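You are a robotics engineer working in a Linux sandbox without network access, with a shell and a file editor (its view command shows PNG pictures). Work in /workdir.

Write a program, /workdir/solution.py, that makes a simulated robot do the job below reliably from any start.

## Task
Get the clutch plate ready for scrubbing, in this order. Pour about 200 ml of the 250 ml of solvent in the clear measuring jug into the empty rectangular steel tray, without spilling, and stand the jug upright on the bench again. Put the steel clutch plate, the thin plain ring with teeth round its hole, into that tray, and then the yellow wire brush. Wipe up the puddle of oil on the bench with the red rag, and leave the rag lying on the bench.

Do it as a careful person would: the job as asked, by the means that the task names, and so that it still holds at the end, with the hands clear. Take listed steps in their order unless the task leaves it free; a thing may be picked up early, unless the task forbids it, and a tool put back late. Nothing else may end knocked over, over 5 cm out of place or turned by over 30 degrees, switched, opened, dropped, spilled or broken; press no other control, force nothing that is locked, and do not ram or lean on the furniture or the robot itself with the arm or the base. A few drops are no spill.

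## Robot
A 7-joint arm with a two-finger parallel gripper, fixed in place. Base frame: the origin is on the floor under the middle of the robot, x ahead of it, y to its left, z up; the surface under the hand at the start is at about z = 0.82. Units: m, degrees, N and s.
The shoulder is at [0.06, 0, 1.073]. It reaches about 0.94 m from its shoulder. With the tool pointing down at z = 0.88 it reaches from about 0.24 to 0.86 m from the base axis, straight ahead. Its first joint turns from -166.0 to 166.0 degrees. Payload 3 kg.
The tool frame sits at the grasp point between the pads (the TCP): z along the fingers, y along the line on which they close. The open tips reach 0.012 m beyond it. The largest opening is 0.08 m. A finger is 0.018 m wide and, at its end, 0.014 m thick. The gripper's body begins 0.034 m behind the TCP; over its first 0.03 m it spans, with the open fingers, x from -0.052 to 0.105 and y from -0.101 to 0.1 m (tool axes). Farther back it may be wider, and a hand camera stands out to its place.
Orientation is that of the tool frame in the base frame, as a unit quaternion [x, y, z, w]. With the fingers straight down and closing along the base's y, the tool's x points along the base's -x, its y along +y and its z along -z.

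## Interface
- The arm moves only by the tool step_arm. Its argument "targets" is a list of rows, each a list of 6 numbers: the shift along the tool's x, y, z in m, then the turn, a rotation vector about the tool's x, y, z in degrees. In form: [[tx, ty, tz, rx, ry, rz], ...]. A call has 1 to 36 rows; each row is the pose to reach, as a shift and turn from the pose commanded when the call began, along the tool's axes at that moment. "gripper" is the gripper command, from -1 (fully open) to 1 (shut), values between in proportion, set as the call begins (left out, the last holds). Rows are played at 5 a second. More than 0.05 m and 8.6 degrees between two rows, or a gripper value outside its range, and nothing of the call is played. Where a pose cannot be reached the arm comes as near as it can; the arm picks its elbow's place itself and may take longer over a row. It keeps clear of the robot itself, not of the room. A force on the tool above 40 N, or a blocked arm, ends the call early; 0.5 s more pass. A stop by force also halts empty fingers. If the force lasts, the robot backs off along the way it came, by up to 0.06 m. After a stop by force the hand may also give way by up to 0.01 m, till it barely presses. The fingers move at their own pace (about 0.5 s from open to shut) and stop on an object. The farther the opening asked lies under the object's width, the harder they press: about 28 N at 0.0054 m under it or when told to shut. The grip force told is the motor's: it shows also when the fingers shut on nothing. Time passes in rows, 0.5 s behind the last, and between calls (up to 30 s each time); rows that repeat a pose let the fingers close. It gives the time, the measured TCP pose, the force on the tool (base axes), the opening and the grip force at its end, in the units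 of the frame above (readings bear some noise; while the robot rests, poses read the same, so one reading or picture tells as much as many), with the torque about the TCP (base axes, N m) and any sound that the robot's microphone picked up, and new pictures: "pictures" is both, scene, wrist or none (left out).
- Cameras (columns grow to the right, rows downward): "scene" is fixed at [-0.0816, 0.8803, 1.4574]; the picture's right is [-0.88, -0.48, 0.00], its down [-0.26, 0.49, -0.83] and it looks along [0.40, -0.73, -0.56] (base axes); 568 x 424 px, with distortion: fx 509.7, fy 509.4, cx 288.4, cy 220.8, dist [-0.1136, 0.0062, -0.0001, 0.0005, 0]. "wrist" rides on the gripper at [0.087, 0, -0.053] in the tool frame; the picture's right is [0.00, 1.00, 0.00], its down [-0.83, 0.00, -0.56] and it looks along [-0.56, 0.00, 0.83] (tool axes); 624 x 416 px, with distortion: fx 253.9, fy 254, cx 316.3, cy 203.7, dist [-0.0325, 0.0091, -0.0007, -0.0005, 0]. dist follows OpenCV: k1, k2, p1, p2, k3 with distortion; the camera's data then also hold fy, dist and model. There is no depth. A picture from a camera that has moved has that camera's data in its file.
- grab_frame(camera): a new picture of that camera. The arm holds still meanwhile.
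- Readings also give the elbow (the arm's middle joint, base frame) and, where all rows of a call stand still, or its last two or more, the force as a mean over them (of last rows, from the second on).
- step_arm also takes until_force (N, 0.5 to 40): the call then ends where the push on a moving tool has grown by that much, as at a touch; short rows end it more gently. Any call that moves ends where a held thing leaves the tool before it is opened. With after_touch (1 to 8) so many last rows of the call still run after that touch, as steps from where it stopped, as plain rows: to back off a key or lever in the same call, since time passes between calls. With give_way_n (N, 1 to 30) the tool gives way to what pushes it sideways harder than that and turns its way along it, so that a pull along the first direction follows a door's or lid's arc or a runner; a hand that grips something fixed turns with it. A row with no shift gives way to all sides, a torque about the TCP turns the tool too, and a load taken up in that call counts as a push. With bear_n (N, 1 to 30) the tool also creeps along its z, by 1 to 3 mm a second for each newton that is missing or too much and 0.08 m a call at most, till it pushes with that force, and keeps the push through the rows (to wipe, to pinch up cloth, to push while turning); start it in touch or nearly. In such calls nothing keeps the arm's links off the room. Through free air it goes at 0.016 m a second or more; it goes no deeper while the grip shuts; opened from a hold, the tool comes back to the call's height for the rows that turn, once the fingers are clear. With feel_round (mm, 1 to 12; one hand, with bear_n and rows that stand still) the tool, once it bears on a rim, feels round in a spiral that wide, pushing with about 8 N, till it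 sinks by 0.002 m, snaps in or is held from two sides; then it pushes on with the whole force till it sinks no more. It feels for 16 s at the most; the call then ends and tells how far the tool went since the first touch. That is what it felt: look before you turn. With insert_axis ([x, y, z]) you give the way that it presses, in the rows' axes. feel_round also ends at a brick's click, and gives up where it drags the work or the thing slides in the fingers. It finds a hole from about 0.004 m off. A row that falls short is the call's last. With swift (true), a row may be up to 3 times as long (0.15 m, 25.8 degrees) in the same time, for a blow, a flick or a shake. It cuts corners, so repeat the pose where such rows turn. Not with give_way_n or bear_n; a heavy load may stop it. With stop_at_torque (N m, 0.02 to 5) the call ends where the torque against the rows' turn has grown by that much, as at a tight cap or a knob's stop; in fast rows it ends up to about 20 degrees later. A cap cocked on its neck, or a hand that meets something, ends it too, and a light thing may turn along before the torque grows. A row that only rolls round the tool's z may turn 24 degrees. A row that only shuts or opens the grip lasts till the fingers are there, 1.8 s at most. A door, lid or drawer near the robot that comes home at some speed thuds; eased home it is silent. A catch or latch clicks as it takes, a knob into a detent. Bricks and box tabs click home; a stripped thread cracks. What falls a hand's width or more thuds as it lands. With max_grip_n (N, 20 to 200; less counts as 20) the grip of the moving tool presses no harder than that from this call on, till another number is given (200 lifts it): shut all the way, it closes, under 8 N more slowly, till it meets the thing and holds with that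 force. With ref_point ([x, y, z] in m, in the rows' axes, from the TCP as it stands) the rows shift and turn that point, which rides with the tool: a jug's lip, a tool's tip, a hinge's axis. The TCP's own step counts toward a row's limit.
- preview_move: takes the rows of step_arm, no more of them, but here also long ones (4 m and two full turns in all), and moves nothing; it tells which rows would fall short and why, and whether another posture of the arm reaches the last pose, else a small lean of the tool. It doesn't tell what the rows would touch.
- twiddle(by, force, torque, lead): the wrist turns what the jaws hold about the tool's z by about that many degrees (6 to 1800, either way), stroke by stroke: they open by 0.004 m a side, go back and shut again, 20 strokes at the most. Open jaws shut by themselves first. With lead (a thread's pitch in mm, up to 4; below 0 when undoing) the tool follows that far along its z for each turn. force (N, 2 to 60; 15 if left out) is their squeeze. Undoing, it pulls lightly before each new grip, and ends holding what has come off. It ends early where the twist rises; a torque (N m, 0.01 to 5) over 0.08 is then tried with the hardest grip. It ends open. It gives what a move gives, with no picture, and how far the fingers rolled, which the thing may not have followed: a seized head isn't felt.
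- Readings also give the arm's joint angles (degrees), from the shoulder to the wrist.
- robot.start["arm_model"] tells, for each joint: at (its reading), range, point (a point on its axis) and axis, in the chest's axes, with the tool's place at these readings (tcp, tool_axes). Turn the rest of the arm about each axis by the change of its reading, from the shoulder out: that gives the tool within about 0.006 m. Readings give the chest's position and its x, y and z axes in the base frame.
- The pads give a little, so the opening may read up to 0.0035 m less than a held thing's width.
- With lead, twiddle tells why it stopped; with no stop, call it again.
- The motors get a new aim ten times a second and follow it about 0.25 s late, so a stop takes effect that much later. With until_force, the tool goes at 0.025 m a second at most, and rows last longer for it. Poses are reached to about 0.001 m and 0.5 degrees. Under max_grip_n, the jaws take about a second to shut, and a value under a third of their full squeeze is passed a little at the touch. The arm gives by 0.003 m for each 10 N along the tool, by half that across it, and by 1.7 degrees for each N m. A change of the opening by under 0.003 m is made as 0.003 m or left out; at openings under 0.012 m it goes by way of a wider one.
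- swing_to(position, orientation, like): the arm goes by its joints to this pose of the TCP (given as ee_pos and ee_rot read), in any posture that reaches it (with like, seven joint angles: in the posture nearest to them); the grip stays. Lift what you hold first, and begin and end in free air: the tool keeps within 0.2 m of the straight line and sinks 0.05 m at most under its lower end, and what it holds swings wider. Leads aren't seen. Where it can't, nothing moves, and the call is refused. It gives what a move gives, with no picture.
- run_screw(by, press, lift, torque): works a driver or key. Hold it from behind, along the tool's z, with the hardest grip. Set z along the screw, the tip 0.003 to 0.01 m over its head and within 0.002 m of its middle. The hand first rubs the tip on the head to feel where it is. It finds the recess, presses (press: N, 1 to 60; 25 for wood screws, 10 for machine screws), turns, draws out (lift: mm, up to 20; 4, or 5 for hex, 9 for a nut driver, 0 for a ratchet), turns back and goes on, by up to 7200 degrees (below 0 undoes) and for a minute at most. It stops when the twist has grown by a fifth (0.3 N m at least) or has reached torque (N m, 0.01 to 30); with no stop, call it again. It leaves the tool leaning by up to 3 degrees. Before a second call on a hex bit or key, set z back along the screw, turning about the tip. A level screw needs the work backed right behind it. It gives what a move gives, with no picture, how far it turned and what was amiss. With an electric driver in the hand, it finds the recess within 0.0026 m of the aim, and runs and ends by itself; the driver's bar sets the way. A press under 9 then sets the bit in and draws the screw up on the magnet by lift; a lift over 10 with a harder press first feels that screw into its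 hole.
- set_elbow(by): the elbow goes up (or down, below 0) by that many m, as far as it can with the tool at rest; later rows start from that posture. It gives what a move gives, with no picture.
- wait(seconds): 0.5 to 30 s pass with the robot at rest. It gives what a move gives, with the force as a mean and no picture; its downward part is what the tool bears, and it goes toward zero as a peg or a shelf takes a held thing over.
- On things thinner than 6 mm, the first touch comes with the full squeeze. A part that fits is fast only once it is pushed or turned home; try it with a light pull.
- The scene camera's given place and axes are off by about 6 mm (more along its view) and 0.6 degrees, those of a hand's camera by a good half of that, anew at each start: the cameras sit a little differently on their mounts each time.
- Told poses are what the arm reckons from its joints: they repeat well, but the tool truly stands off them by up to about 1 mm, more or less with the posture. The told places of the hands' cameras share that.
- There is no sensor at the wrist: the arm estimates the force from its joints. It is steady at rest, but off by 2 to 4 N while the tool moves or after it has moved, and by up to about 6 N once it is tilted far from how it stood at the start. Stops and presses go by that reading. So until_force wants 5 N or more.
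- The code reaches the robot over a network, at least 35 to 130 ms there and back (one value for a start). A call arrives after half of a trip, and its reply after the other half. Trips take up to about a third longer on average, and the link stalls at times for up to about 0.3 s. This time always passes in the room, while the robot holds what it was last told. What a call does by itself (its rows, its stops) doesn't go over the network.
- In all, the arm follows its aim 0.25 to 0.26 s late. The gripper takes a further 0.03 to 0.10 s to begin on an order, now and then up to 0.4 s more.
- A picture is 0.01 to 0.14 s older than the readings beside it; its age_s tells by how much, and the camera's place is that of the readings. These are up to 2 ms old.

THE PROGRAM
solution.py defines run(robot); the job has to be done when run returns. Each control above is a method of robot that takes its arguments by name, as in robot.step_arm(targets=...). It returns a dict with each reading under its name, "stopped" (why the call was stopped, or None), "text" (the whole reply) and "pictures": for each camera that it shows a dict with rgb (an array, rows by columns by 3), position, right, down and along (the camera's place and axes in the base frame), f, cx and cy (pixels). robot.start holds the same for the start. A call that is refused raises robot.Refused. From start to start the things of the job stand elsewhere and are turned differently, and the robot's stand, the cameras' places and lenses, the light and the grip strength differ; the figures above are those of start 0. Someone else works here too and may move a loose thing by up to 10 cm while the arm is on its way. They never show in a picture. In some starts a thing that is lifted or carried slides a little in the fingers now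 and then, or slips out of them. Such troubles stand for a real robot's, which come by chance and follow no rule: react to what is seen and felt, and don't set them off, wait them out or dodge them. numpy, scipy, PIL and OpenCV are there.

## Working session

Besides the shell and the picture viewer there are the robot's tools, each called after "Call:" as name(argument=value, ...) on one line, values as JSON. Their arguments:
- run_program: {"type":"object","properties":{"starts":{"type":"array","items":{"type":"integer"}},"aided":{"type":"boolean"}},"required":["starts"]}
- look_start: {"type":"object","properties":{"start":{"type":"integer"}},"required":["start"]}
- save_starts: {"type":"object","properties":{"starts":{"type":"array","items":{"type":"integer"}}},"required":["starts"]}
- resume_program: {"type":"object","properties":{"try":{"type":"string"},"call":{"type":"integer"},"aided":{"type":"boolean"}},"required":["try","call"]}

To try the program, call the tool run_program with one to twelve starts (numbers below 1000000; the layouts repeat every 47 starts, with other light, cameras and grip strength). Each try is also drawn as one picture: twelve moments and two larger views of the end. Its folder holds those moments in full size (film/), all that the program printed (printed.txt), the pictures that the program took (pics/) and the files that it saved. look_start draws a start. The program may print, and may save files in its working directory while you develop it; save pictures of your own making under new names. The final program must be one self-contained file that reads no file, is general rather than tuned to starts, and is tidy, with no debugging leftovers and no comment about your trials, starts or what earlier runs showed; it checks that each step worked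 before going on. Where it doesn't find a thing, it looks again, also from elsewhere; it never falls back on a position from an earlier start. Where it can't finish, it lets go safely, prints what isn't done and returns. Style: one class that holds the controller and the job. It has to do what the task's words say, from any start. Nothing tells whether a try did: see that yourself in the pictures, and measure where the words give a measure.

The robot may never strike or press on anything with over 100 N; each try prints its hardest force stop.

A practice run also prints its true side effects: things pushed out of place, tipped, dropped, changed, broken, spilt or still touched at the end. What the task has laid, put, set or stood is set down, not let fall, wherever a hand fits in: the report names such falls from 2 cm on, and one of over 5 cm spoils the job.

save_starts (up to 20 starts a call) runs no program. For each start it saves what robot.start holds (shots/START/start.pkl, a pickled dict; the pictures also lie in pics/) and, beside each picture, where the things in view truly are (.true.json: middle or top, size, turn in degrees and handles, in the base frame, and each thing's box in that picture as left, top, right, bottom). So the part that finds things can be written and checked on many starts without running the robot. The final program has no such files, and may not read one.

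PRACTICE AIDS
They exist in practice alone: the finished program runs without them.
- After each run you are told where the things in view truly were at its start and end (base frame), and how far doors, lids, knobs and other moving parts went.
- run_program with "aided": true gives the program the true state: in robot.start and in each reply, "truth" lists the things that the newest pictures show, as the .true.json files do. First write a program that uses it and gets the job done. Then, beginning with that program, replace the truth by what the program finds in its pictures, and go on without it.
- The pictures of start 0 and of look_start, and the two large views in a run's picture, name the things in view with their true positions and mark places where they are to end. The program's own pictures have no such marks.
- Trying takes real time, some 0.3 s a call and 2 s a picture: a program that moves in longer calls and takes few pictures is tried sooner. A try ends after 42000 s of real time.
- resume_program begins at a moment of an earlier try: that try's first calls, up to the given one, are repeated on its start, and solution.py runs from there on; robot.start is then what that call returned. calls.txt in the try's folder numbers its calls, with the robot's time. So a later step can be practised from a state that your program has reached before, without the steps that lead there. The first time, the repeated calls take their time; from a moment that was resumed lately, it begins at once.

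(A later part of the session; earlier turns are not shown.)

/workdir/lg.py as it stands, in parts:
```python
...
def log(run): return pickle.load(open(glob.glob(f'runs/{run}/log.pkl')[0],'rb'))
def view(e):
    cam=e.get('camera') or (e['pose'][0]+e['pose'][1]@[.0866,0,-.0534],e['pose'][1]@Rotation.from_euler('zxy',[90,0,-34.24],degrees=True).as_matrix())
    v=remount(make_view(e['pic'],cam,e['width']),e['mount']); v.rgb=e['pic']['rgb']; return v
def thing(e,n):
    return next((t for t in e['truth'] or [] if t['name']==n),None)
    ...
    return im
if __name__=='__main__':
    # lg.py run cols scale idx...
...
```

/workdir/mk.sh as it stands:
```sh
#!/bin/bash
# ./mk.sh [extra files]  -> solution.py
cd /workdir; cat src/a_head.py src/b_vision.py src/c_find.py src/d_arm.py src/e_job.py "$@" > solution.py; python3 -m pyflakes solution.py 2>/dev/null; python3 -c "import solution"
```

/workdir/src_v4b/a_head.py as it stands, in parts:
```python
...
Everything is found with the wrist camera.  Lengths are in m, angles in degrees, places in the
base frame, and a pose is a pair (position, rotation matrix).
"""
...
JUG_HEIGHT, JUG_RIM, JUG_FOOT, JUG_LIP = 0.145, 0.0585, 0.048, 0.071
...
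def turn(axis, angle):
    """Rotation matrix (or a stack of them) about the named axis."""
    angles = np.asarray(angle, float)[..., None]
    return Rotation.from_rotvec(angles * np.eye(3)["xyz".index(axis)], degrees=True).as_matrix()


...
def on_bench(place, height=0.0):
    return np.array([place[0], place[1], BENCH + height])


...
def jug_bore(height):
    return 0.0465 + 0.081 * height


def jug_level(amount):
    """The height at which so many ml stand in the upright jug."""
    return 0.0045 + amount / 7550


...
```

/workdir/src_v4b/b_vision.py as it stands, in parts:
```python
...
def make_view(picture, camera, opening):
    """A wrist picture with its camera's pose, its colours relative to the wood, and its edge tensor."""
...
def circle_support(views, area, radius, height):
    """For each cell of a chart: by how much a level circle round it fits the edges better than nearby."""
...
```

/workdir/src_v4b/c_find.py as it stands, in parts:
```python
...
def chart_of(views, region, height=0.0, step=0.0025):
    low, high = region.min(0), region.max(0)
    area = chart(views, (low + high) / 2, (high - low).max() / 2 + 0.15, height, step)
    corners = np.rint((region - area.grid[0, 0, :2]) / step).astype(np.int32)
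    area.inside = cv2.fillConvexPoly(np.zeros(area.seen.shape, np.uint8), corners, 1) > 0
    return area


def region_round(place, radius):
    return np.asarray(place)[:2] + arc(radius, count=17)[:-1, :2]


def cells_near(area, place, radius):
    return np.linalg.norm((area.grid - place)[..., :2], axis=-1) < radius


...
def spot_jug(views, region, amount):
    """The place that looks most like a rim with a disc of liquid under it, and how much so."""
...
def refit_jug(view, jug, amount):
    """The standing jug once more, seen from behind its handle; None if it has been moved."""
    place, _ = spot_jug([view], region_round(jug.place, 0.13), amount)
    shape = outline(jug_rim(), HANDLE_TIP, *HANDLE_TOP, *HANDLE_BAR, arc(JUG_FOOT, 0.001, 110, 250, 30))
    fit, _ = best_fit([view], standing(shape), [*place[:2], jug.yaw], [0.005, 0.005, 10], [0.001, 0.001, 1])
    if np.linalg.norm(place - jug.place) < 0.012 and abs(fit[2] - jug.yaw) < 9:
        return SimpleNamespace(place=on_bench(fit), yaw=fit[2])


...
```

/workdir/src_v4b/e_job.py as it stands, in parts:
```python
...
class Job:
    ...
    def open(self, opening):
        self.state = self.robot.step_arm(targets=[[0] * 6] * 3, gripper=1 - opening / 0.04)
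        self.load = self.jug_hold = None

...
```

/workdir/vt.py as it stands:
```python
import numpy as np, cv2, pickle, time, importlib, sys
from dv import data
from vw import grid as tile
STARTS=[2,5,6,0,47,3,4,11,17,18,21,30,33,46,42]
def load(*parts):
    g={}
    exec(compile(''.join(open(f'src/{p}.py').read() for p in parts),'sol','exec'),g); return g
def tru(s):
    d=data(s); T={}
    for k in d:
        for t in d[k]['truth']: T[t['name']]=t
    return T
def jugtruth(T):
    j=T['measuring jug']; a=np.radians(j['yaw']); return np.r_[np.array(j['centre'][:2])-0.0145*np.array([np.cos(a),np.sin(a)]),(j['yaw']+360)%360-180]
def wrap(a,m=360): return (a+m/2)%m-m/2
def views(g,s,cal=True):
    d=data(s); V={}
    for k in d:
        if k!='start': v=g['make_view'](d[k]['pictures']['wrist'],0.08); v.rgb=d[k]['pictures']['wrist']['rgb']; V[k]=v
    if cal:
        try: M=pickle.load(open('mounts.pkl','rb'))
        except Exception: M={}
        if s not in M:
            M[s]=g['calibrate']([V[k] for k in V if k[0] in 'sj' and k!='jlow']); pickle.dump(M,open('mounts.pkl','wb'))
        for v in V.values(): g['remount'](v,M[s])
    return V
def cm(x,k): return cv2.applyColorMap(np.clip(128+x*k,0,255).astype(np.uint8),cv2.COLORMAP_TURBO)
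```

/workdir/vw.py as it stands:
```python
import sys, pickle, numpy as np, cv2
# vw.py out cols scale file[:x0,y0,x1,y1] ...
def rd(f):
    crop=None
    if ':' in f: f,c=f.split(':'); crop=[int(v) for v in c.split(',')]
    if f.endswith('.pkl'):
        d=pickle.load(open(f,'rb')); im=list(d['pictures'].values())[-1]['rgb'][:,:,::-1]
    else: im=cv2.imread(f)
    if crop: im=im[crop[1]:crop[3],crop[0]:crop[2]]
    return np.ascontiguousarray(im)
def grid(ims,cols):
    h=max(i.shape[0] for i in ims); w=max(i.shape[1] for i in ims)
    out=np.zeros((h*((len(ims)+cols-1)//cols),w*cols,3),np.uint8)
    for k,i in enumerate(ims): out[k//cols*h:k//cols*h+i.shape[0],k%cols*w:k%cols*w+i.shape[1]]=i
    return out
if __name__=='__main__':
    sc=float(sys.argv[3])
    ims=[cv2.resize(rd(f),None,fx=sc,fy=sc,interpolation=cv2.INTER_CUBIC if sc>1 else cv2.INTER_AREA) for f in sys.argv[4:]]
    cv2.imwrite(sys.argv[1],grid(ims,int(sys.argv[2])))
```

View /workdir/tmp/a.png

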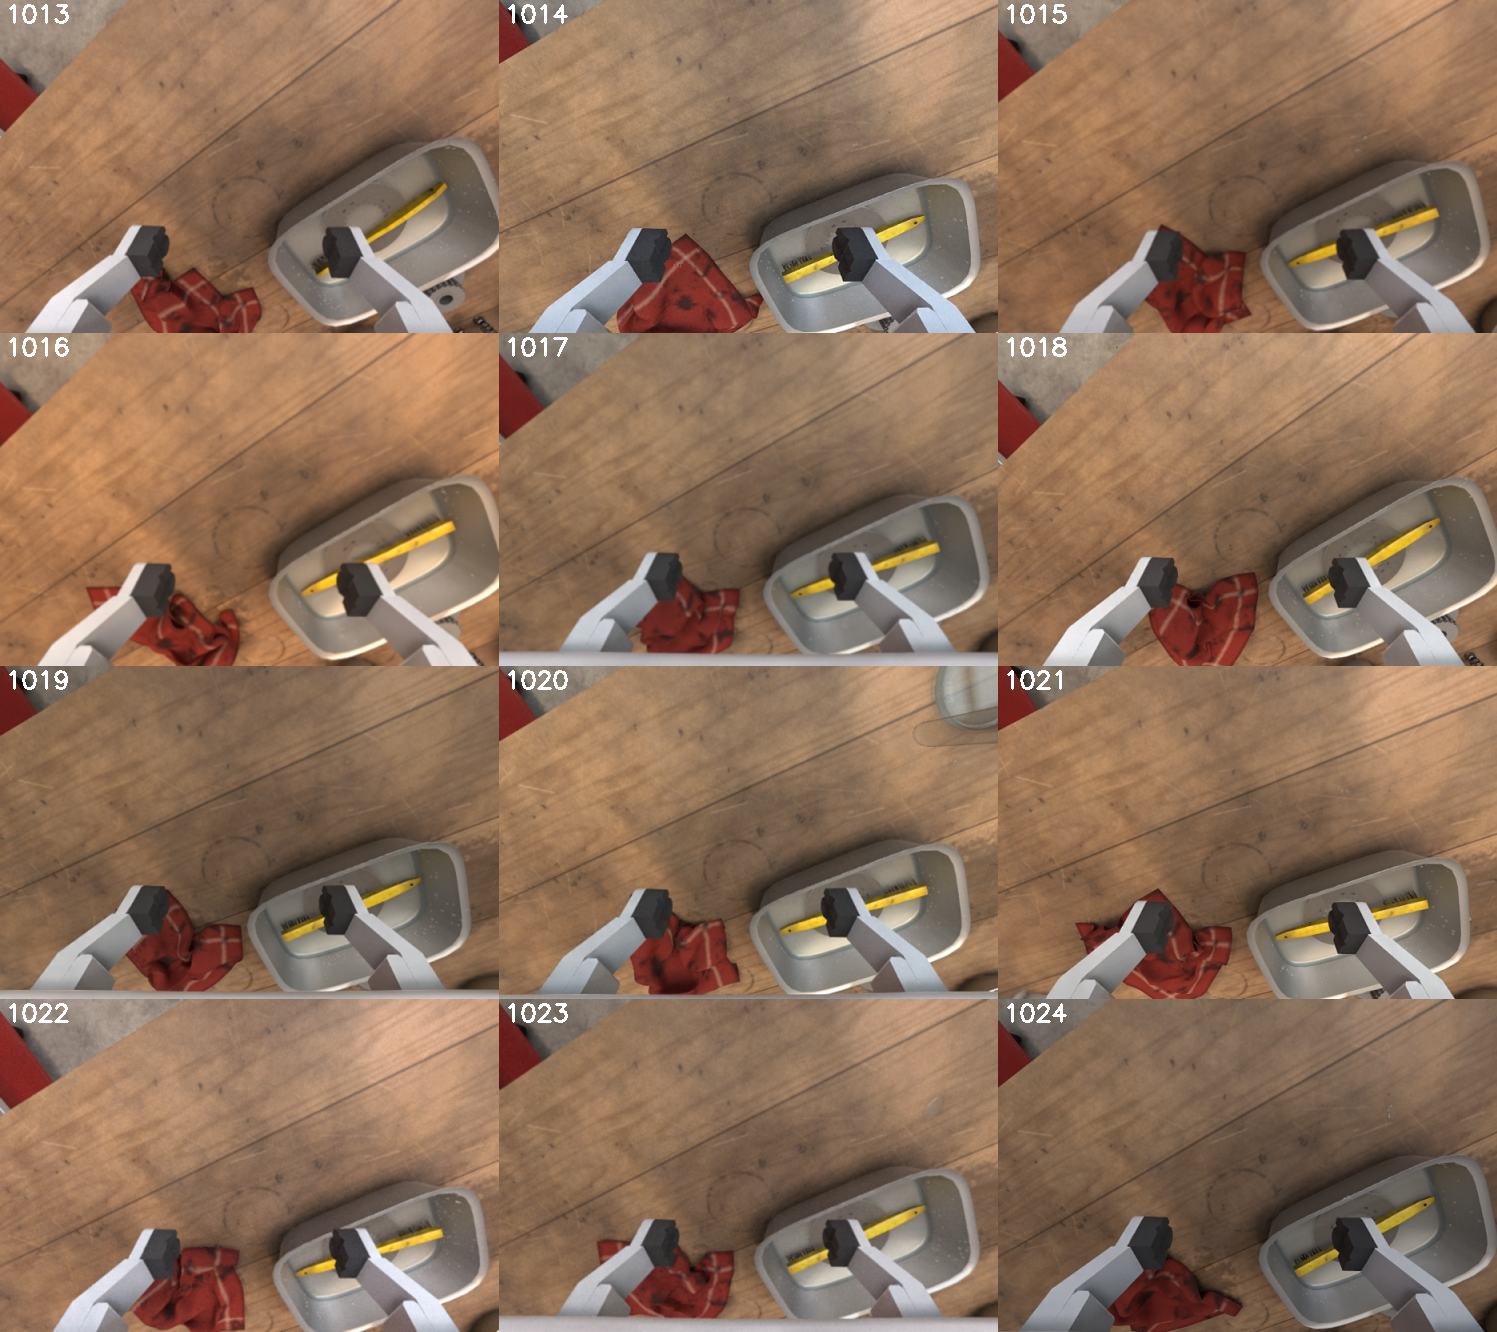

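```bash
cd /workdir && cat runs/034_start1022/pics/$(ls runs/034_start1022/pics | grep wrist.json | sed -n 5p) | head -c 700; echo; python3 - <<'E'
import glob,cv2,json,numpy as np
from vw import grid
from lg import *
# tray crops: for each try the last picture aimed at the tray
T={1013:(.587,.219),1014:(.552,.325),1015:(.587,.29),1016:(.622,.254),1017:(.587,.29),1018:(.62,-.21),1019:(.552,.325),1020:(.552,.325),1021:(.587,.361),1022:(.552,.325),1023:(.622,.325),1024:(.587,.29)}
ims=[]
for s,t in T.items():
    best=None; seq=[]
    for f in sorted(glob.glob(f'runs/034_start{s}/pics/*wrist.json')):
        d=json.load(open(f)); p=np.array(d['position']); a=np.array(d['along']); h=p+a*(0.82-p[2])/a[2]
        seq.append('%s:%.2f,%.2f,%.2f'%(f.split('/')[-1][:3],h[0],h[1],p[2]))
        if np.hypot(*(h[:2]-t))<.015 and p[2]<1.24: best=f
    im=cv2.imread(best.replace('.json','.png'))[90:320,170:460]; im=cv2.resize(im,None,fx=1.25,fy=1.25); cv2.putText(im,str(s),(5,22),0,.8,(255,255,255),2); ims.append(im)
    print(s,len(seq))
cv2.imwrite('tmp/a.png',grid(ims,4))
E
```

```text
{"position": [0.4553, -0.143, 1.2907], "right": [0.3409, 0.9401, -0.0037], "down": [0.8289, -0.2988, 0.4728], "along": [0.4434, -0.1642, -0.8812], "f": 253.9, "cx": 316.3, "cy": 203.7, "fy": 254.0, "dist": [-0.0325, 0.0091, -0.0007, -0.0005, 0], "model": "radial", "age_s": 0.092}
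1013 39
1014 39
1015 41
1016 44
1017 46
1018 39
1019 39
1020 39
1021 46
1022 57
1023 41
1024 39
```

View /workdir/tmp/a.png

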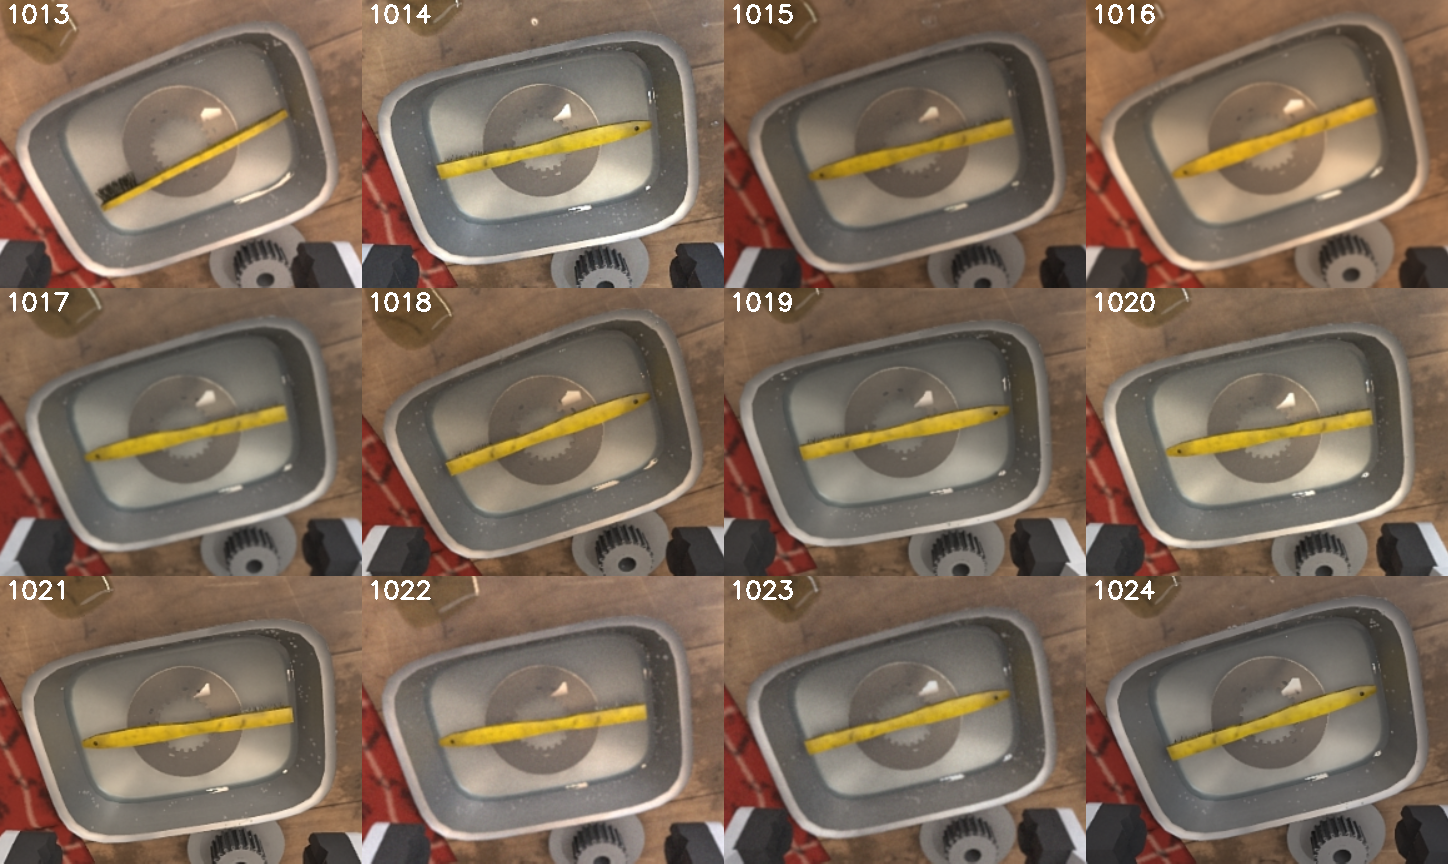

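```bash
cd /workdir && python3 - <<'E'
import glob,json,numpy as np
for s in (1013,1015,1016,1017,1021,1022,1023):
    seq=[]
    for n,f in enumerate(sorted(glob.glob(f'runs/034_start{s}/pics/*wrist.json'))):
        d=json.load(open(f)); p=np.array(d['position']); a=np.array(d['along']); h=p+a*(0.82-p[2])/a[2]
        seq.append('S' if p[2]>1.28 else '%d:%.0f,%.0f^%.0f'%(n,100*h[0],100*h[1],100*(p[2]-.82)))
    print(s,' '.join(seq[6:]))
E
python3 - <<'E'
L=[l.split() for l in open('/workdir/runs/034_start1018/calls.txt')]
print(L[:2], len(L)); print([l for l in L if len(l)>4][:5])
E
```

```text
1013 6:25,32^39 7:20,33^36 8:27,29^36 9:59,22^29 10:24,30^27 11:22,33^22 12:20,35^17 13:23,31^25 14:71,4^35 15:72,0^36 16:75,-5^35 17:76,-6^34 18:77,-8^34 19:70,4^35 20:28,32^21 21:24,34^27 22:27,32^22 23:59,22^29 24:67,-21^29 25:67,-16^18 26:59,22^29 27:39,10^29 28:41,12^18 29:59,22^29 S S S S S 35:53,6^29 36:81,7^26 37:80,1^29 38:53,6^23
1015 6:22,39^39 7:17,39^36 8:25,37^36 9:59,29^29 10:22,38^27 11:18,38^22 12:15,37^17 13:21,38^25 14:68,18^34 15:69,15^35 16:73,12^35 17:73,11^35 18:74,10^34 19:68,18^34 20:21,39^25 21:23,38^27 22:26,36^22 23:59,29^29 24:55,-2^29 25:54,3^18 26:59,29^29 27:36,15^29 28:37,18^18 29:42,16^29 30:39,18^18 31:59,29^29 S S S S S 37:54,13^29 38:81,14^26 39:78,6^29 40:53,14^23
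1016 6:26,30^39 7:22,31^36 8:29,27^36 9:62,25^29 10:25,29^27 11:26,32^22 12:27,35^17 13:25,30^25 14:75,8^35 15:76,5^36 16:80,-0^35 17:81,-2^34 18:82,-3^34 19:74,8^35 20:25,37^21 21:21,38^27 22:25,37^22 23:62,26^29 S S S S S 29:74,-18^28 30:79,-19^18 31:63,26^29 32:38,17^29 33:40,19^18 34:63,26^29 S S S S S 40:57,10^29 41:85,10^26 42:82,2^26 43:57,10^23
1017 6:29,21^39 7:24,23^36 8:31,18^36 9:59,29^29 10:28,20^27 11:25,21^22 12:22,23^17 13:29,21^39 14:25,23^36 15:31,18^36 16:59,29^29 17:27,20^27 18:24,22^22 19:21,23^17 20:26,21^25 21:72,12^35 22:74,9^36 23:78,4^35 24:80,3^34 25:81,2^34 26:72,12^35 27:14,42^21 28:9,42^27 29:13,42^22 30:59,29^29 31:44,2^29 32:49,2^18 33:59,29^29 34:35,32^29 35:37,28^18 36:59,29^29 S S S S S 42:53,13^29 43:80,14^26 44:78,6^29 45:53,13^23
1021 6:33,47^39 7:28,48^36 8:36,45^36 9:59,36^29 10:32,46^27 11:30,48^22 12:28,50^17 13:31,46^25 14:73,21^35 15:75,19^36 16:79,15^35 17:81,13^34 18:82,12^34 19:72,21^35 20:22,62^22 21:19,62^27 22:23,61^22 23:59,36^29 24:43,11^29 25:48,11^18 26:59,36^29 27:58,36^29 28:59,36^29 29:54,26^29 30:50,25^18 31:48,23^29 32:40,28^18 33:59,36^29 34:27,37^29 35:24,39^18 36:59,36^29 S S S S S 42:53,20^29 43:81,21^26 44:78,14^29 45:53,20^23
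1022 6:16,33^39 7:11,33^36 8:19,31^36 9:55,33^29 10:15,32^27 11:17,34^22 12:16,33^39 13:11,33^36 14:19,32^36 15:55,33^29 16:15,31^27 17:17,34^22 18:15,33^39 19:11,33^36 20:19,31^36 21:55,33^29 22:14,31^27 23:17,34^22 24:19,36^17 25:15,32^25 26:74,24^35 27:76,22^36 28:81,20^35 29:83,19^35 30:84,18^34 31:73,24^35 32:16,40^22 33:14,40^27 34:18,39^22 35:55,33^29 36:59,-7^28 37:64,-9^18 38:55,33^29 39:55,33^29 40:55,33^29 41:55,27^29 42:41,11^29 43:48,17^18 44:55,33^29 45:35,23^29 46:37,25^18 47:55,33^29 S S S S S 53:49,15^29 54:77,18^29 55:75,11^29 56:49,15^23
1023 6:36,44^39 7:32,45^36 8:39,41^36 9:62,33^29 10:36,42^27 11:33,45^22 12:31,47^17 13:35,43^25 14:70,13^35 15:71,8^36 16:73,3^35 17:74,1^34 18:74,0^33 19:70,12^35 20:21,65^21 21:17,65^27 22:21,65^22 23:63,33^29 24:66,1^29 25:71,0^18 26:69,-2^29 27:71,3^18 28:63,33^29 29:24,40^29 30:22,42^18 31:63,33^29 S S S S S 37:57,17^29 38:85,18^26 39:82,10^26 40:57,17^23
[['1', '1.2', 's', 'step_arm'], ['2', '1.3', 's', 'preview_move']] 202
[]
```

```bash
cd /workdir && python3 - <<'E'
import glob,cv2
from vw import grid
ims=[]
for s,ks in ((1015,(27,29)),(1017,(11,12,13)),(1021,(24,26,29,31)),(1022,(6,11,12,17,18,36,38,42)),(1023,(24,25,26))):
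    fs=sorted(glob.glob(f'runs/034_start{s}/pics/*wrist.png'))
    for k in ks:
        im=cv2.resize(cv2.imread(fs[k]),None,fx=.6,fy=.6,interpolation=cv2.INTER_AREA); cv2.putText(im,f'{s}/{k}',(5,22),0,.7,(255,255,255),2); ims.append(im)
cv2.imwrite('tmp/a.png',grid(ims,4))
E
for s in 1017 1022; do ls runs/034_start$s/pics/*wrist.png | sed -n '11,20p' | xargs -n1 basename | tr '\n' ' '; echo; done; sed -n '38,80p' runs/034_start1022/calls.txt | awk '{printf "%s:%s:%s ", $1,$2,substr($4,1,4)}'; echo;  sed -n '38,66p' runs/034_start1017/calls.txt | awk '{printf "%s:%s:%s ", $1,$2,substr($4,1,4)}'
```

```text
063_wrist.png 065_wrist.png 069_wrist.png 080_wrist.png 087_wrist.png 094_wrist.png 101_wrist.png 110_wrist.png 112_wrist.png 116_wrist.png 
064_wrist.png 066_wrist.png 076_wrist.png 083_wrist.png 090_wrist.png 097_wrist.png 105_wrist.png 107_wrist.png 116_wrist.png 123_wrist.png 
38:44.8:prev 39:46.2:step 40:46.2:grab 41:49.2:prev 42:50.5:step 43:53.8:swin 44:53.8:prev 45:55.9:step 46:56.0:grab 47:62.8:step 48:62.8:prev 49:64.2:step 50:68.7:swin 51:68.8:prev 52:70.1:step 53:70.2:grab 54:71.6:step 55:71.7:grab 56:73.3:step 57:74.6:step 58:74.7:prev 59:75.8:step 60:80.4:swin 61:80.4:prev 62:81.6:step 63:81.6:grab 64:81.8:prev 65:82.9:step 66:85.9:swin 67:86.0:prev 68:87.1:step 69:87.2:grab 70:87.3:prev 71:88.5:step 72:93.2:swin 73:93.3:prev 74:94.4:step 75:94.5:grab 76:96.6:prev 77:97.8:step 78:100.2:swin 79:100.3:prev 80:101.7:step 
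38:46.4:prev 39:48.0:step 40:48.0:grab 41:51.2:prev 42:52.8:step 43:55.3:swin 44:55.4:prev 45:56.8:step 46:56.9:grab 47:63.3:step 48:63.4:prev 49:64.8:step 50:67.4:swin 51:67.5:prev 52:69.3:step 53:69.3:grab 54:70.8:step 55:70.9:grab 56:75.8:step 57:77.8:step 58:77.9:grab 59:79.8:step 60:81.6:step 61:83.0:step 62:83.1:prev 63:84.7:step 64:86.9:swin 65:87.0:prev 66:88.4:step 
```

View /workdir/tmp/a.png

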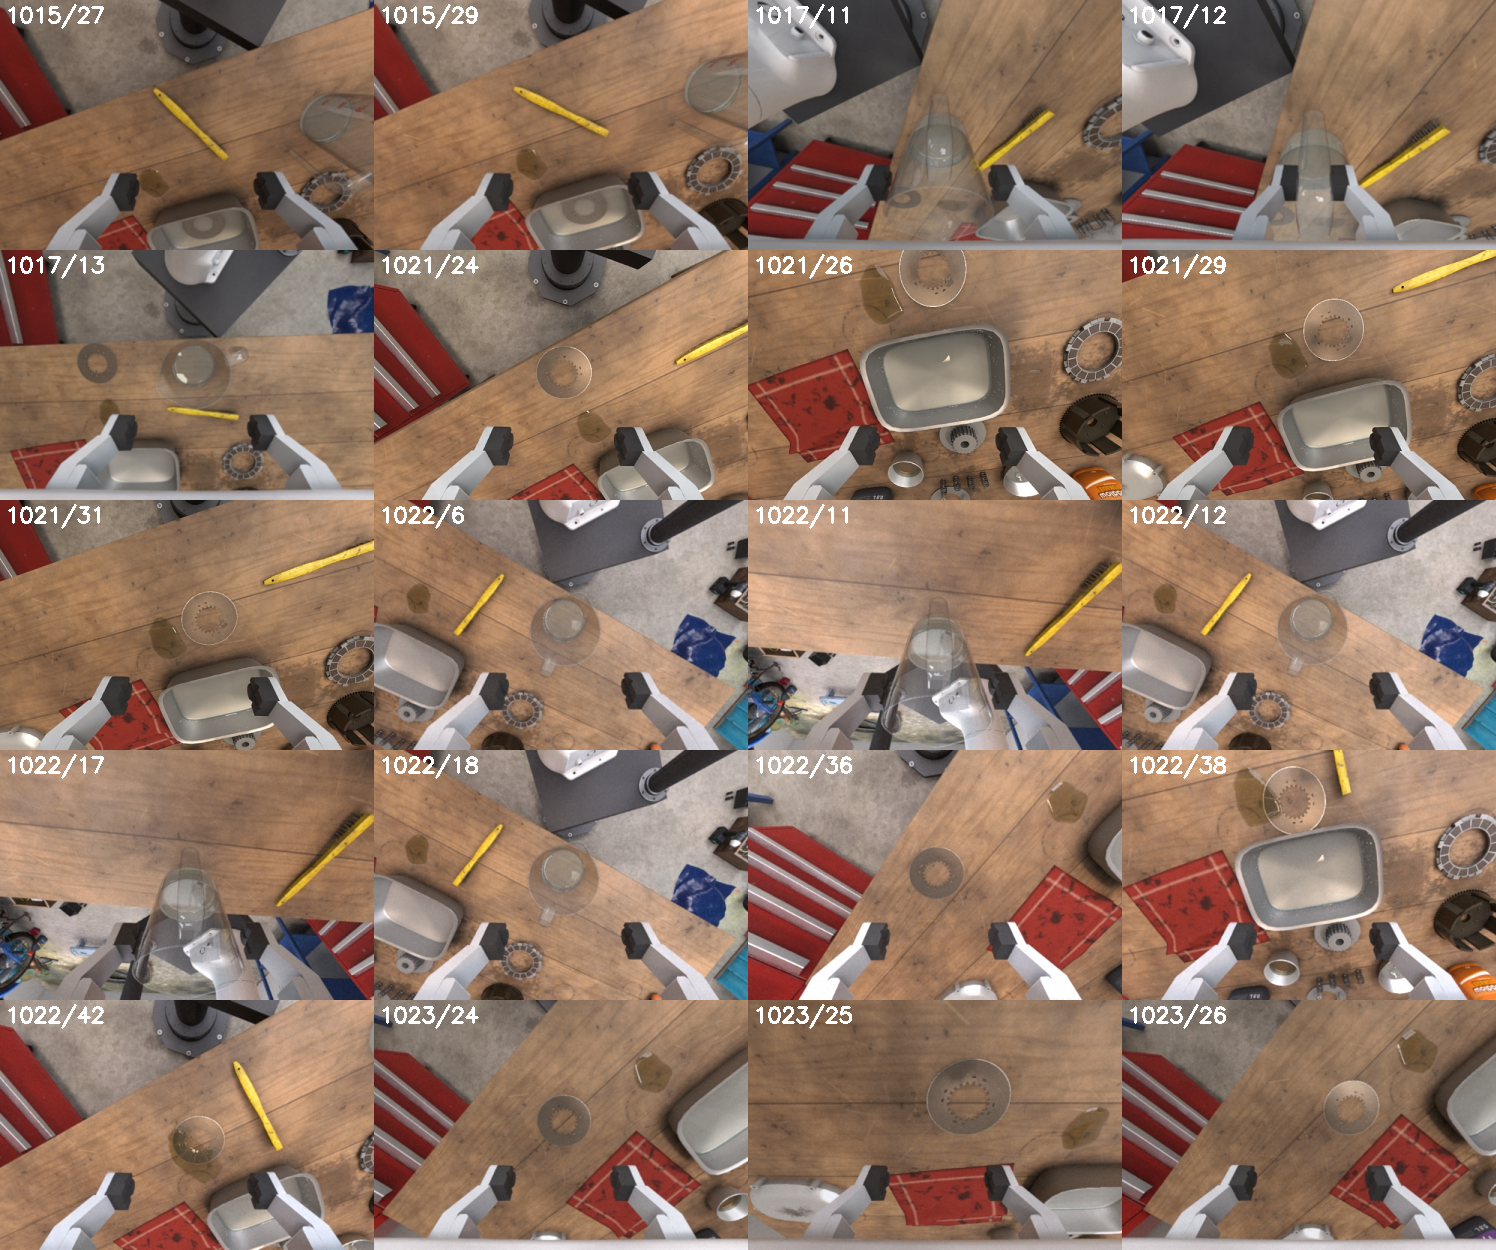

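```bash
cd /workdir
cat > t50.py <<'E'
from lg import *
import json
def vj(f,w=.07):
    d=json.load(open(f.replace('.png','.json'))); d['rgb']=cv2.imread(f)[...,::-1].copy()
    v=make_view(d,(np.array(d['position']),np.transpose([d['right'],d['down'],d['along']])),w); v.rgb=d['rgb']; return v
if __name__=='__main__':
    fs=sorted(glob.glob('runs/034_start1022/pics/*wrist.png'))
    yaw=50+180; c=np.array([.16,.33,.82])-.0145*turn('z',50)[:,0]; print(c)
    for k in (10,11,16,17,22,23):
        v=vj(fs[k]); a=spot_jug([v],region_round(c,.13),250); b=spot_jug([v],region_round(c,.012),250)
        j=refit_jug(v,SimpleNamespace(place=c,yaw=yaw),250)
        print(k,(a[0]-c)*1000,round(a[1],3),(b[0]-c)*1000,round(b[1],3),j and ((j.place-c)*1000,round(j.yaw-yaw,1)))
E
python3 t50.py
```

```text
[0.15 0.32 0.82]
10 [-4. -2.  0.] 0.314 [-4. -2.  0.] 0.314 (array([-3.44, -2.78,  0.  ]), np.float64(1.0))
11 [ 66. -12.   0.] 0.244 [-2. -4.  0.] 0.238 None
16 [-4. -4.  0.] 0.302 [-4. -4.  0.] 0.302 (array([-3.44, -3.44,  0.  ]), np.float64(1.0))
17 [-4. -4.  0.] 0.243 [-4. -4.  0.] 0.243 (array([-3.78, -4.56,  0.  ]), np.float64(0.9))
22 [-4. -4.  0.] 0.313 [-4. -4.  0.] 0.313 (array([-3.44, -3.22,  0.  ]), np.float64(1.1))
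23 [ 68. -10.   0.] 0.262 [-2. -4.  0.] 0.235 None
```

```bash
cd /workdir && cat > t51.py <<'E'
from lg import *
from multiprocessing import Pool
def one(f):
    L=pickle.load(open(f,'rb')); out=[]; rng=np.random.default_rng(1)
    for e in L:
        if 'approach_jug' not in e['tag'] or not e['tag'].endswith('approach_jug/look'): continue
        t=thing(e,'measuring jug')
        if not t or 'dump' in e['tag']: continue
        yaw=t.get('yaw',t.get('turn')); c=on_bench(np.array(t['centre'])-.0145*turn('z',yaw)[:,0])
        v=view(e); amount=250 if e['time']<110 else 50
        level=jug_level(amount); area=chart_of([v],region_round(c,.2),level,.002)
        sc=circle_support([v],area,JUG_RIM,JUG_HEIGHT)+.5*cv2.dilate(circle_support([v],area,jug_bore(level),level),np.ones((3,3)))
        def ratio(p): return sc[cells_near(area,p,.012)].max()/sc[cells_near(area,p,.13)].max()
        mv=[ratio(c+r*turn('z',a)[:,0]) for r,a in zip(rng.uniform(.025,.1,40),rng.uniform(0,360,40))]
        out.append((f[5:18],e['pose'][0][2]>1.01,amount,sc[cells_near(area,c,.012)].max(),sc[cells_near(area,c,.012)].max()/sc[cells_near(area,c,.13)&~cells_near(area,c,.02)].max(),mv))
    return out
if __name__=='__main__':
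    fs=[f for r in ('024','028','029') for f in sorted(glob.glob(f'runs/{r}_*/log.pkl'))]
    R=sum(Pool(6).map(one,fs),[]); pickle.dump(R,open('tmp/t51.pkl','wb'))
    for high in (True,False):
        for am in (250,50):
            S=[r for r in R if r[1]==high and r[2]==am]
            mv=np.concatenate([r[5] for r in S])
            print('high' if high else 'low',am,len(S),'true/spurious lowest',np.sort([r[4] for r in S])[:6],'moved ratio >.7,.8,.9:',[(mv>x).mean().round(4) for x in (.7,.8,.9)])
E
time python3 t51.py
```

```text
Traceback (most recent call last):
  File "/workdir/t51.py", line 23, in <module>
    mv=np.concatenate([r[5] for r in S])
ValueError: need at least one array to concatenate

real	0m1.367s
user	0m0.861s
sys	0m1.120s
```

```bash
cd /workdir && python3 - <<'E'
from lg import *
L=log('028_start2[89]')
for e in L[8:14]: print(e['tag'],e['time'],e['pose'][0], thing(e,'measuring jug'))
E
```

```text
pour_solvent/pour_solvent/locate/inspect 55.0 [0.6  0.25 1.03] {'name': 'measuring jug', 'centre': [0.255, 0.304, 0.892], 'size': [0.173, 0.12, 0.145], 'yaw': 67.0, 'tilt': 0, 'foot_top_z': [0.82, 0.965], 'handles': [[0.286, 0.378, 0.9]]}
pour_solvent/pour_solvent/approach_jug 68.7 [0.28 0.38 1.04] {'name': 'measuring jug', 'centre': [0.255, 0.304, 0.892], 'size': [0.173, 0.12, 0.145], 'yaw': 67.0, 'tilt': 0, 'foot_top_z': [0.82, 0.965], 'handles': [[0.286, 0.378, 0.9]]}
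pour_solvent/pour_solvent/approach_jug 70.1 [0.29 0.38 0.98] {'name': 'measuring jug', 'centre': [0.255, 0.304, 0.892], 'size': [0.173, 0.12, 0.145], 'yaw': 67.0, 'tilt': 0, 'foot_top_z': [0.82, 0.965], 'handles': [[0.286, 0.378, 0.9]]}
pour_solvent/pour_solvent/take_jug/take_jug 77.7 [0.29 0.38 0.94] {'name': 'measuring jug', 'centre': [0.255, 0.304, 0.893], 'size': [0.173, 0.12, 0.145], 'yaw': 67.0, 'tilt': 0, 'foot_top_z': [0.82, 0.965], 'handles': [[0.286, 0.378, 0.9]]}
pour_solvent/pour_solvent/take_jug/take_jug/check_jug/check_jug 81.1 [0.29 0.38 1.02] {'name': 'measuring jug', 'centre': [0.255, 0.304, 0.972], 'size': [0.173, 0.12, 0.145], 'yaw': 67.0, 'tilt': 0, 'foot_top_z': [0.898, 1.045], 'handles': [[0.286, 0.379, 0.979]]}
pour_solvent/pour_solvent/pour/check_jug/check_jug 92.4 [0.71 0.12 1.08] {'name': 'measuring jug', 'centre': [0.694, 0.148, 0.991], 'size': [0.173, 0.12, 0.145], 'yaw': -56.0, 'tilt': 38, 'foot_top_z': [0.88, 1.102], 'handles': [[0.727, 0.1, 1.046]]}
```

```bash
cd /workdir && sed -i "s|if 'approach_jug' not in e\['tag'\] or not e\['tag'\].endswith('approach_jug/look'): continue|if not e['tag'].endswith('approach_jug') or not e['tag'].startswith('pour_solvent'): continue|" t51.py && time python3 t51.py
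```

```text
high 250 32 true/spurious lowest [1.48 1.72 1.75 1.75 1.87 1.94] moved ratio >.7,.8,.9: [np.float64(0.0), np.float64(0.0), np.float64(0.0)]
high 50 34 true/spurious lowest [1.58 1.6  1.67 1.8  1.81 1.82] moved ratio >.7,.8,.9: [np.float64(0.0), np.float64(0.0), np.float64(0.0)]
low 250 32 true/spurious lowest [1.15 1.18 1.21 1.25 1.26 1.35] moved ratio >.7,.8,.9: [np.float64(0.0062), np.float64(0.0), np.float64(0.0)]
low 50 34 true/spurious lowest [1.12 1.14 1.29 1.31 1.35 1.36] moved ratio >.7,.8,.9: [np.float64(0.0029), np.float64(0.0007), np.float64(0.0)]
real	0m43.203s
user	1m23.490s
sys	0m0.987s
```

```bash
cd /workdir && python3 - <<'E'
def sub(f,a,b):
    s=open(f).read(); assert s.count(a)==1,(f,a,s.count(a)); open(f,'w').write(s.replace(a,b))
C='src/c_find.py'
sub(C,'''    place, _ = spot_jug([view], region_round(jug.place, 0.13), amount)
''','''    place, here = spot_jug([view], region_round(jug.place, 0.012), amount)
    _, anywhere = spot_jug([view], region_round(jug.place, 0.13), amount)
''')
sub(C,'''    if np.linalg.norm(place - jug.place) < 0.012 and abs(fit[2] - jug.yaw) < 9:''','''    if here > 0.8 * anywhere and abs(fit[2] - jug.yaw) < 9:''')
E
python3 t50.py; ./mk.sh src/z_dev.py
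```

```text
[0.15 0.32 0.82]
10 [-4. -2.  0.] 0.314 [-4. -2.  0.] 0.314 (array([-3.44, -2.78,  0.  ]), np.float64(1.0))
11 [ 66. -12.   0.] 0.244 [-2. -4.  0.] 0.238 (array([-3.22, -4.  ,  0.  ]), np.float64(0.8))
16 [-4. -4.  0.] 0.302 [-4. -4.  0.] 0.302 (array([-3.44, -3.44,  0.  ]), np.float64(1.0))
17 [-4. -4.  0.] 0.243 [-4. -4.  0.] 0.243 (array([-3.78, -4.56,  0.  ]), np.float64(0.9))
22 [-4. -4.  0.] 0.313 [-4. -4.  0.] 0.313 (array([-3.44, -3.22,  0.  ]), np.float64(1.1))
23 [ 68. -10.   0.] 0.262 [-2. -4.  0.] 0.235 (array([-2.78, -4.  ,  0.  ]), np.float64(0.9))
```

Call:
run_program(starts=[1018,1022], aided=true)

```text
start 1018: the program ran to its end; ended at 332 s after 220 calls; force stops 1, the hardest at 40 N; side effects: none; picture: runs/035_start1018/film.png
truly, at the start (base frame, m): measuring jug middle [0.393, 0.182, 0.892], turned -94.0 degrees; wash tray middle [0.62, -0.21, 0.847], turned 90.0 degrees; workbench top top [0.658, -0.18, 0.82], turned -90.0 degrees; steel clutch plate middle [0.332, -0.209, 0.821], turned 109.0 degrees; yellow wire brush middle [0.356, -0.021, 0.826], turned -66.0 degrees; red rag middle [0.67, -0.47, 0.823], its own corners [[0.574, -0.604, 0.821], [0.791, -0.57, 0.821], [0.764, -0.336, 0.821], [0.54, -0.367, 0.821]], 99% lying open
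truly, at the end (base frame, m): measuring jug middle [0.436, 0.216, 0.892], turned -58.0 degrees; wash tray middle [0.62, -0.21, 0.847], turned 90.0 degrees; workbench top top [0.658, -0.18, 0.82], turned -90.0 degrees; yellow wire brush middle [0.621, -0.205, 0.831], turned -90.0 degrees; red rag middle [0.598, -0.511, 0.83], its own corners [[0.479, -0.499, 0.821], [0.643, -0.582, 0.821], [0.672, -0.419, 0.821], [0.522, -0.435, 0.821]], 49% lying open; clutch hub middle [0.768, -0.18, 0.837], turned 0.0 degrees; oil dish middle [0.828, -0.32, 0.838], turned 0.0 degrees
The jug stands again, with about 60 ml left in it.
The job is done.

start 1022: the program ran to its end; ended at 375 s after 262 calls; force stops 0; side effects: none; picture: runs/035_start1022/film.png
truly, at the start (base frame, m): measuring jug middle [0.16, 0.33, 0.892], turned 50.0 degrees; wash tray middle [0.552, 0.325, 0.847], turned 135.0 degrees; workbench top top [0.557, 0.373, 0.82], turned -45.0 degrees; steel clutch plate middle [0.591, -0.076, 0.821], turned 153.0 degrees; yellow wire brush middle [0.343, 0.227, 0.826], turned 34.0 degrees; red rag middle [0.771, 0.177, 0.823], its own corners [[0.798, 0.014, 0.821], [0.927, 0.192, 0.821], [0.743, 0.338, 0.821], [0.606, 0.158, 0.821]], 99% lying open
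truly, at the end (base frame, m): measuring jug middle [0.162, 0.395, 0.892], turned -12.0 degrees; wash tray middle [0.552, 0.326, 0.847], turned 135.0 degrees; workbench top top [0.557, 0.373, 0.82], turned -45.0 degrees; yellow wire brush middle [0.55, 0.324, 0.83], turned 135.0 degrees; red rag middle [0.725, 0.124, 0.829], its own corners [[0.769, 0.001, 0.821], [0.737, 0.221, 0.821], [0.655, 0.218, 0.821], [0.642, 0.031, 0.821]], 50% lying open; clutch hub middle [0.635, 0.451, 0.837], turned 45.0 degrees
The jug stands again, with about 60 ml left in it.
The job is done.
```

```bash
cd /workdir && grep -v " look " runs/035_start1018/events.txt | grep -v sag | cut -c1-230; echo; grep -v " look " runs/035_start1022/events.txt | grep -v sag | cut -c1-200
```

```text
   67 AMOUNT 254.667
   74 shut pour_solvent/pour_solvent/take_jug/take_jug [0.387, 0.106, 0.939] 68 w 0.022 36.1 j3 -0.5
  129 open [0.477, 0.151, 0.94] 103 w 0.022
  138 AMOUNT 59.722
  163 shut put_plate_in_tray/put_in_tray/pick_up [0.332, -0.249, 0.832] 43 w 0.03 35.8 j3 -3.2
  164   move-fail put_plate_in_tray/put_in_tray/pick_up [0.332, -0.249, 0.862] [0.332, -0.249, 0.862] w 0.0 stopped in row 5: the held thing left the tool; the commanded pose is 
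  164 open [0.332, -0.249, 0.862] 43 w 0.0
  181   move-fail put_plate_in_tray/put_in_tray/pick_up/lower [0.34, -0.16, 0.833] [0.34, -0.16, 0.829] w 0.046 stopped in row 9: the force on the tool passed its limit at 40 N (the 
  183 shut put_plate_in_tray/put_in_tray/pick_up [0.34, -0.16, 0.833] 15 w 0.03 36.2 j3 5.3
  193 open [0.601, -0.174, 0.843] 47 w 0.03
  223 shut put_brush_in_tray/put_in_tray/pick_up [0.356, -0.023, 0.834] 120 w 0.014 36.0 j3 37.7
  232 open [0.62, -0.21, 0.843] 110 w 0.014
  289 shut wipe_oil/pinch_rag [0.638, -0.451, 0.834] 30 w 0.003 4.3 j3 -3.0
  321 open [0.604, -0.501, 0.835] 0 w 0.002

   69 AMOUNT 245.333
   76 shut pour_solvent/pour_solvent/take_jug/take_jug [0.21, 0.389, 0.939] 162 w 0.022 34.4 j3 1.9
  128 open [0.237, 0.379, 0.939] 103 w 0.022
  136 AMOUNT 59.722
  159 shut put_plate_in_tray/put_in_tray/pick_up [0.611, -0.11, 0.832] 41 w 0.03 33.9 j3 -14.7
  167   move-fail put_plate_in_tray/put_in_tray/lower_into_tray [0.545, 0.27, 0.886] [0.589, 0.316, 0.853] w 0.0 stopped in row 7: the held thing left the tool; the commanded pose is 
  167 open [0.545, 0.27, 0.886] 45 w 0.0
  179 shut put_plate_in_tray/put_in_tray/is_in_tray/unhook_plate [0.463, 0.233, 0.925] 15 w 0.0 25.6 j3 -0.6
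  208 shut put_plate_in_tray/put_in_tray/slide_into_the_open/slide [0.43, 0.2, 0.904] 0 w 0.0 26.2 j3 -3.1
  236 shut put_plate_in_tray/put_in_tray/pick_up [0.485, 0.138, 0.832] 72 w 0.028 33.3 j3 0.3
  244 open [0.59, 0.316, 0.844] 45 w 0.028
  264 shut put_brush_in_tray/put_in_tray/pick_up [0.342, 0.228, 0.834] -5 w 0.014 33.7 j3 5.4
  276 open [0.55, 0.325, 0.843] 102 w 0.014
  331 shut wipe_oil/pinch_rag [0.764, 0.156, 0.834] 0 w 0.003 4.4 j3 -0.5
  365 open [0.746, 0.109, 0.835] 0 w 0.003
```

```bash
cd /workdir && ./mk.sh && cp -r src src_v4c && cp solution.py tmp/final_v4c.py && awk 'length>120' solution.py; grep -c "" solution.py; grep -n -i "truth\|pickle\|Dev" solution.py; tail -3 solution.py
```

```text
1312

def run(robot):
    Job(robot).run()
```

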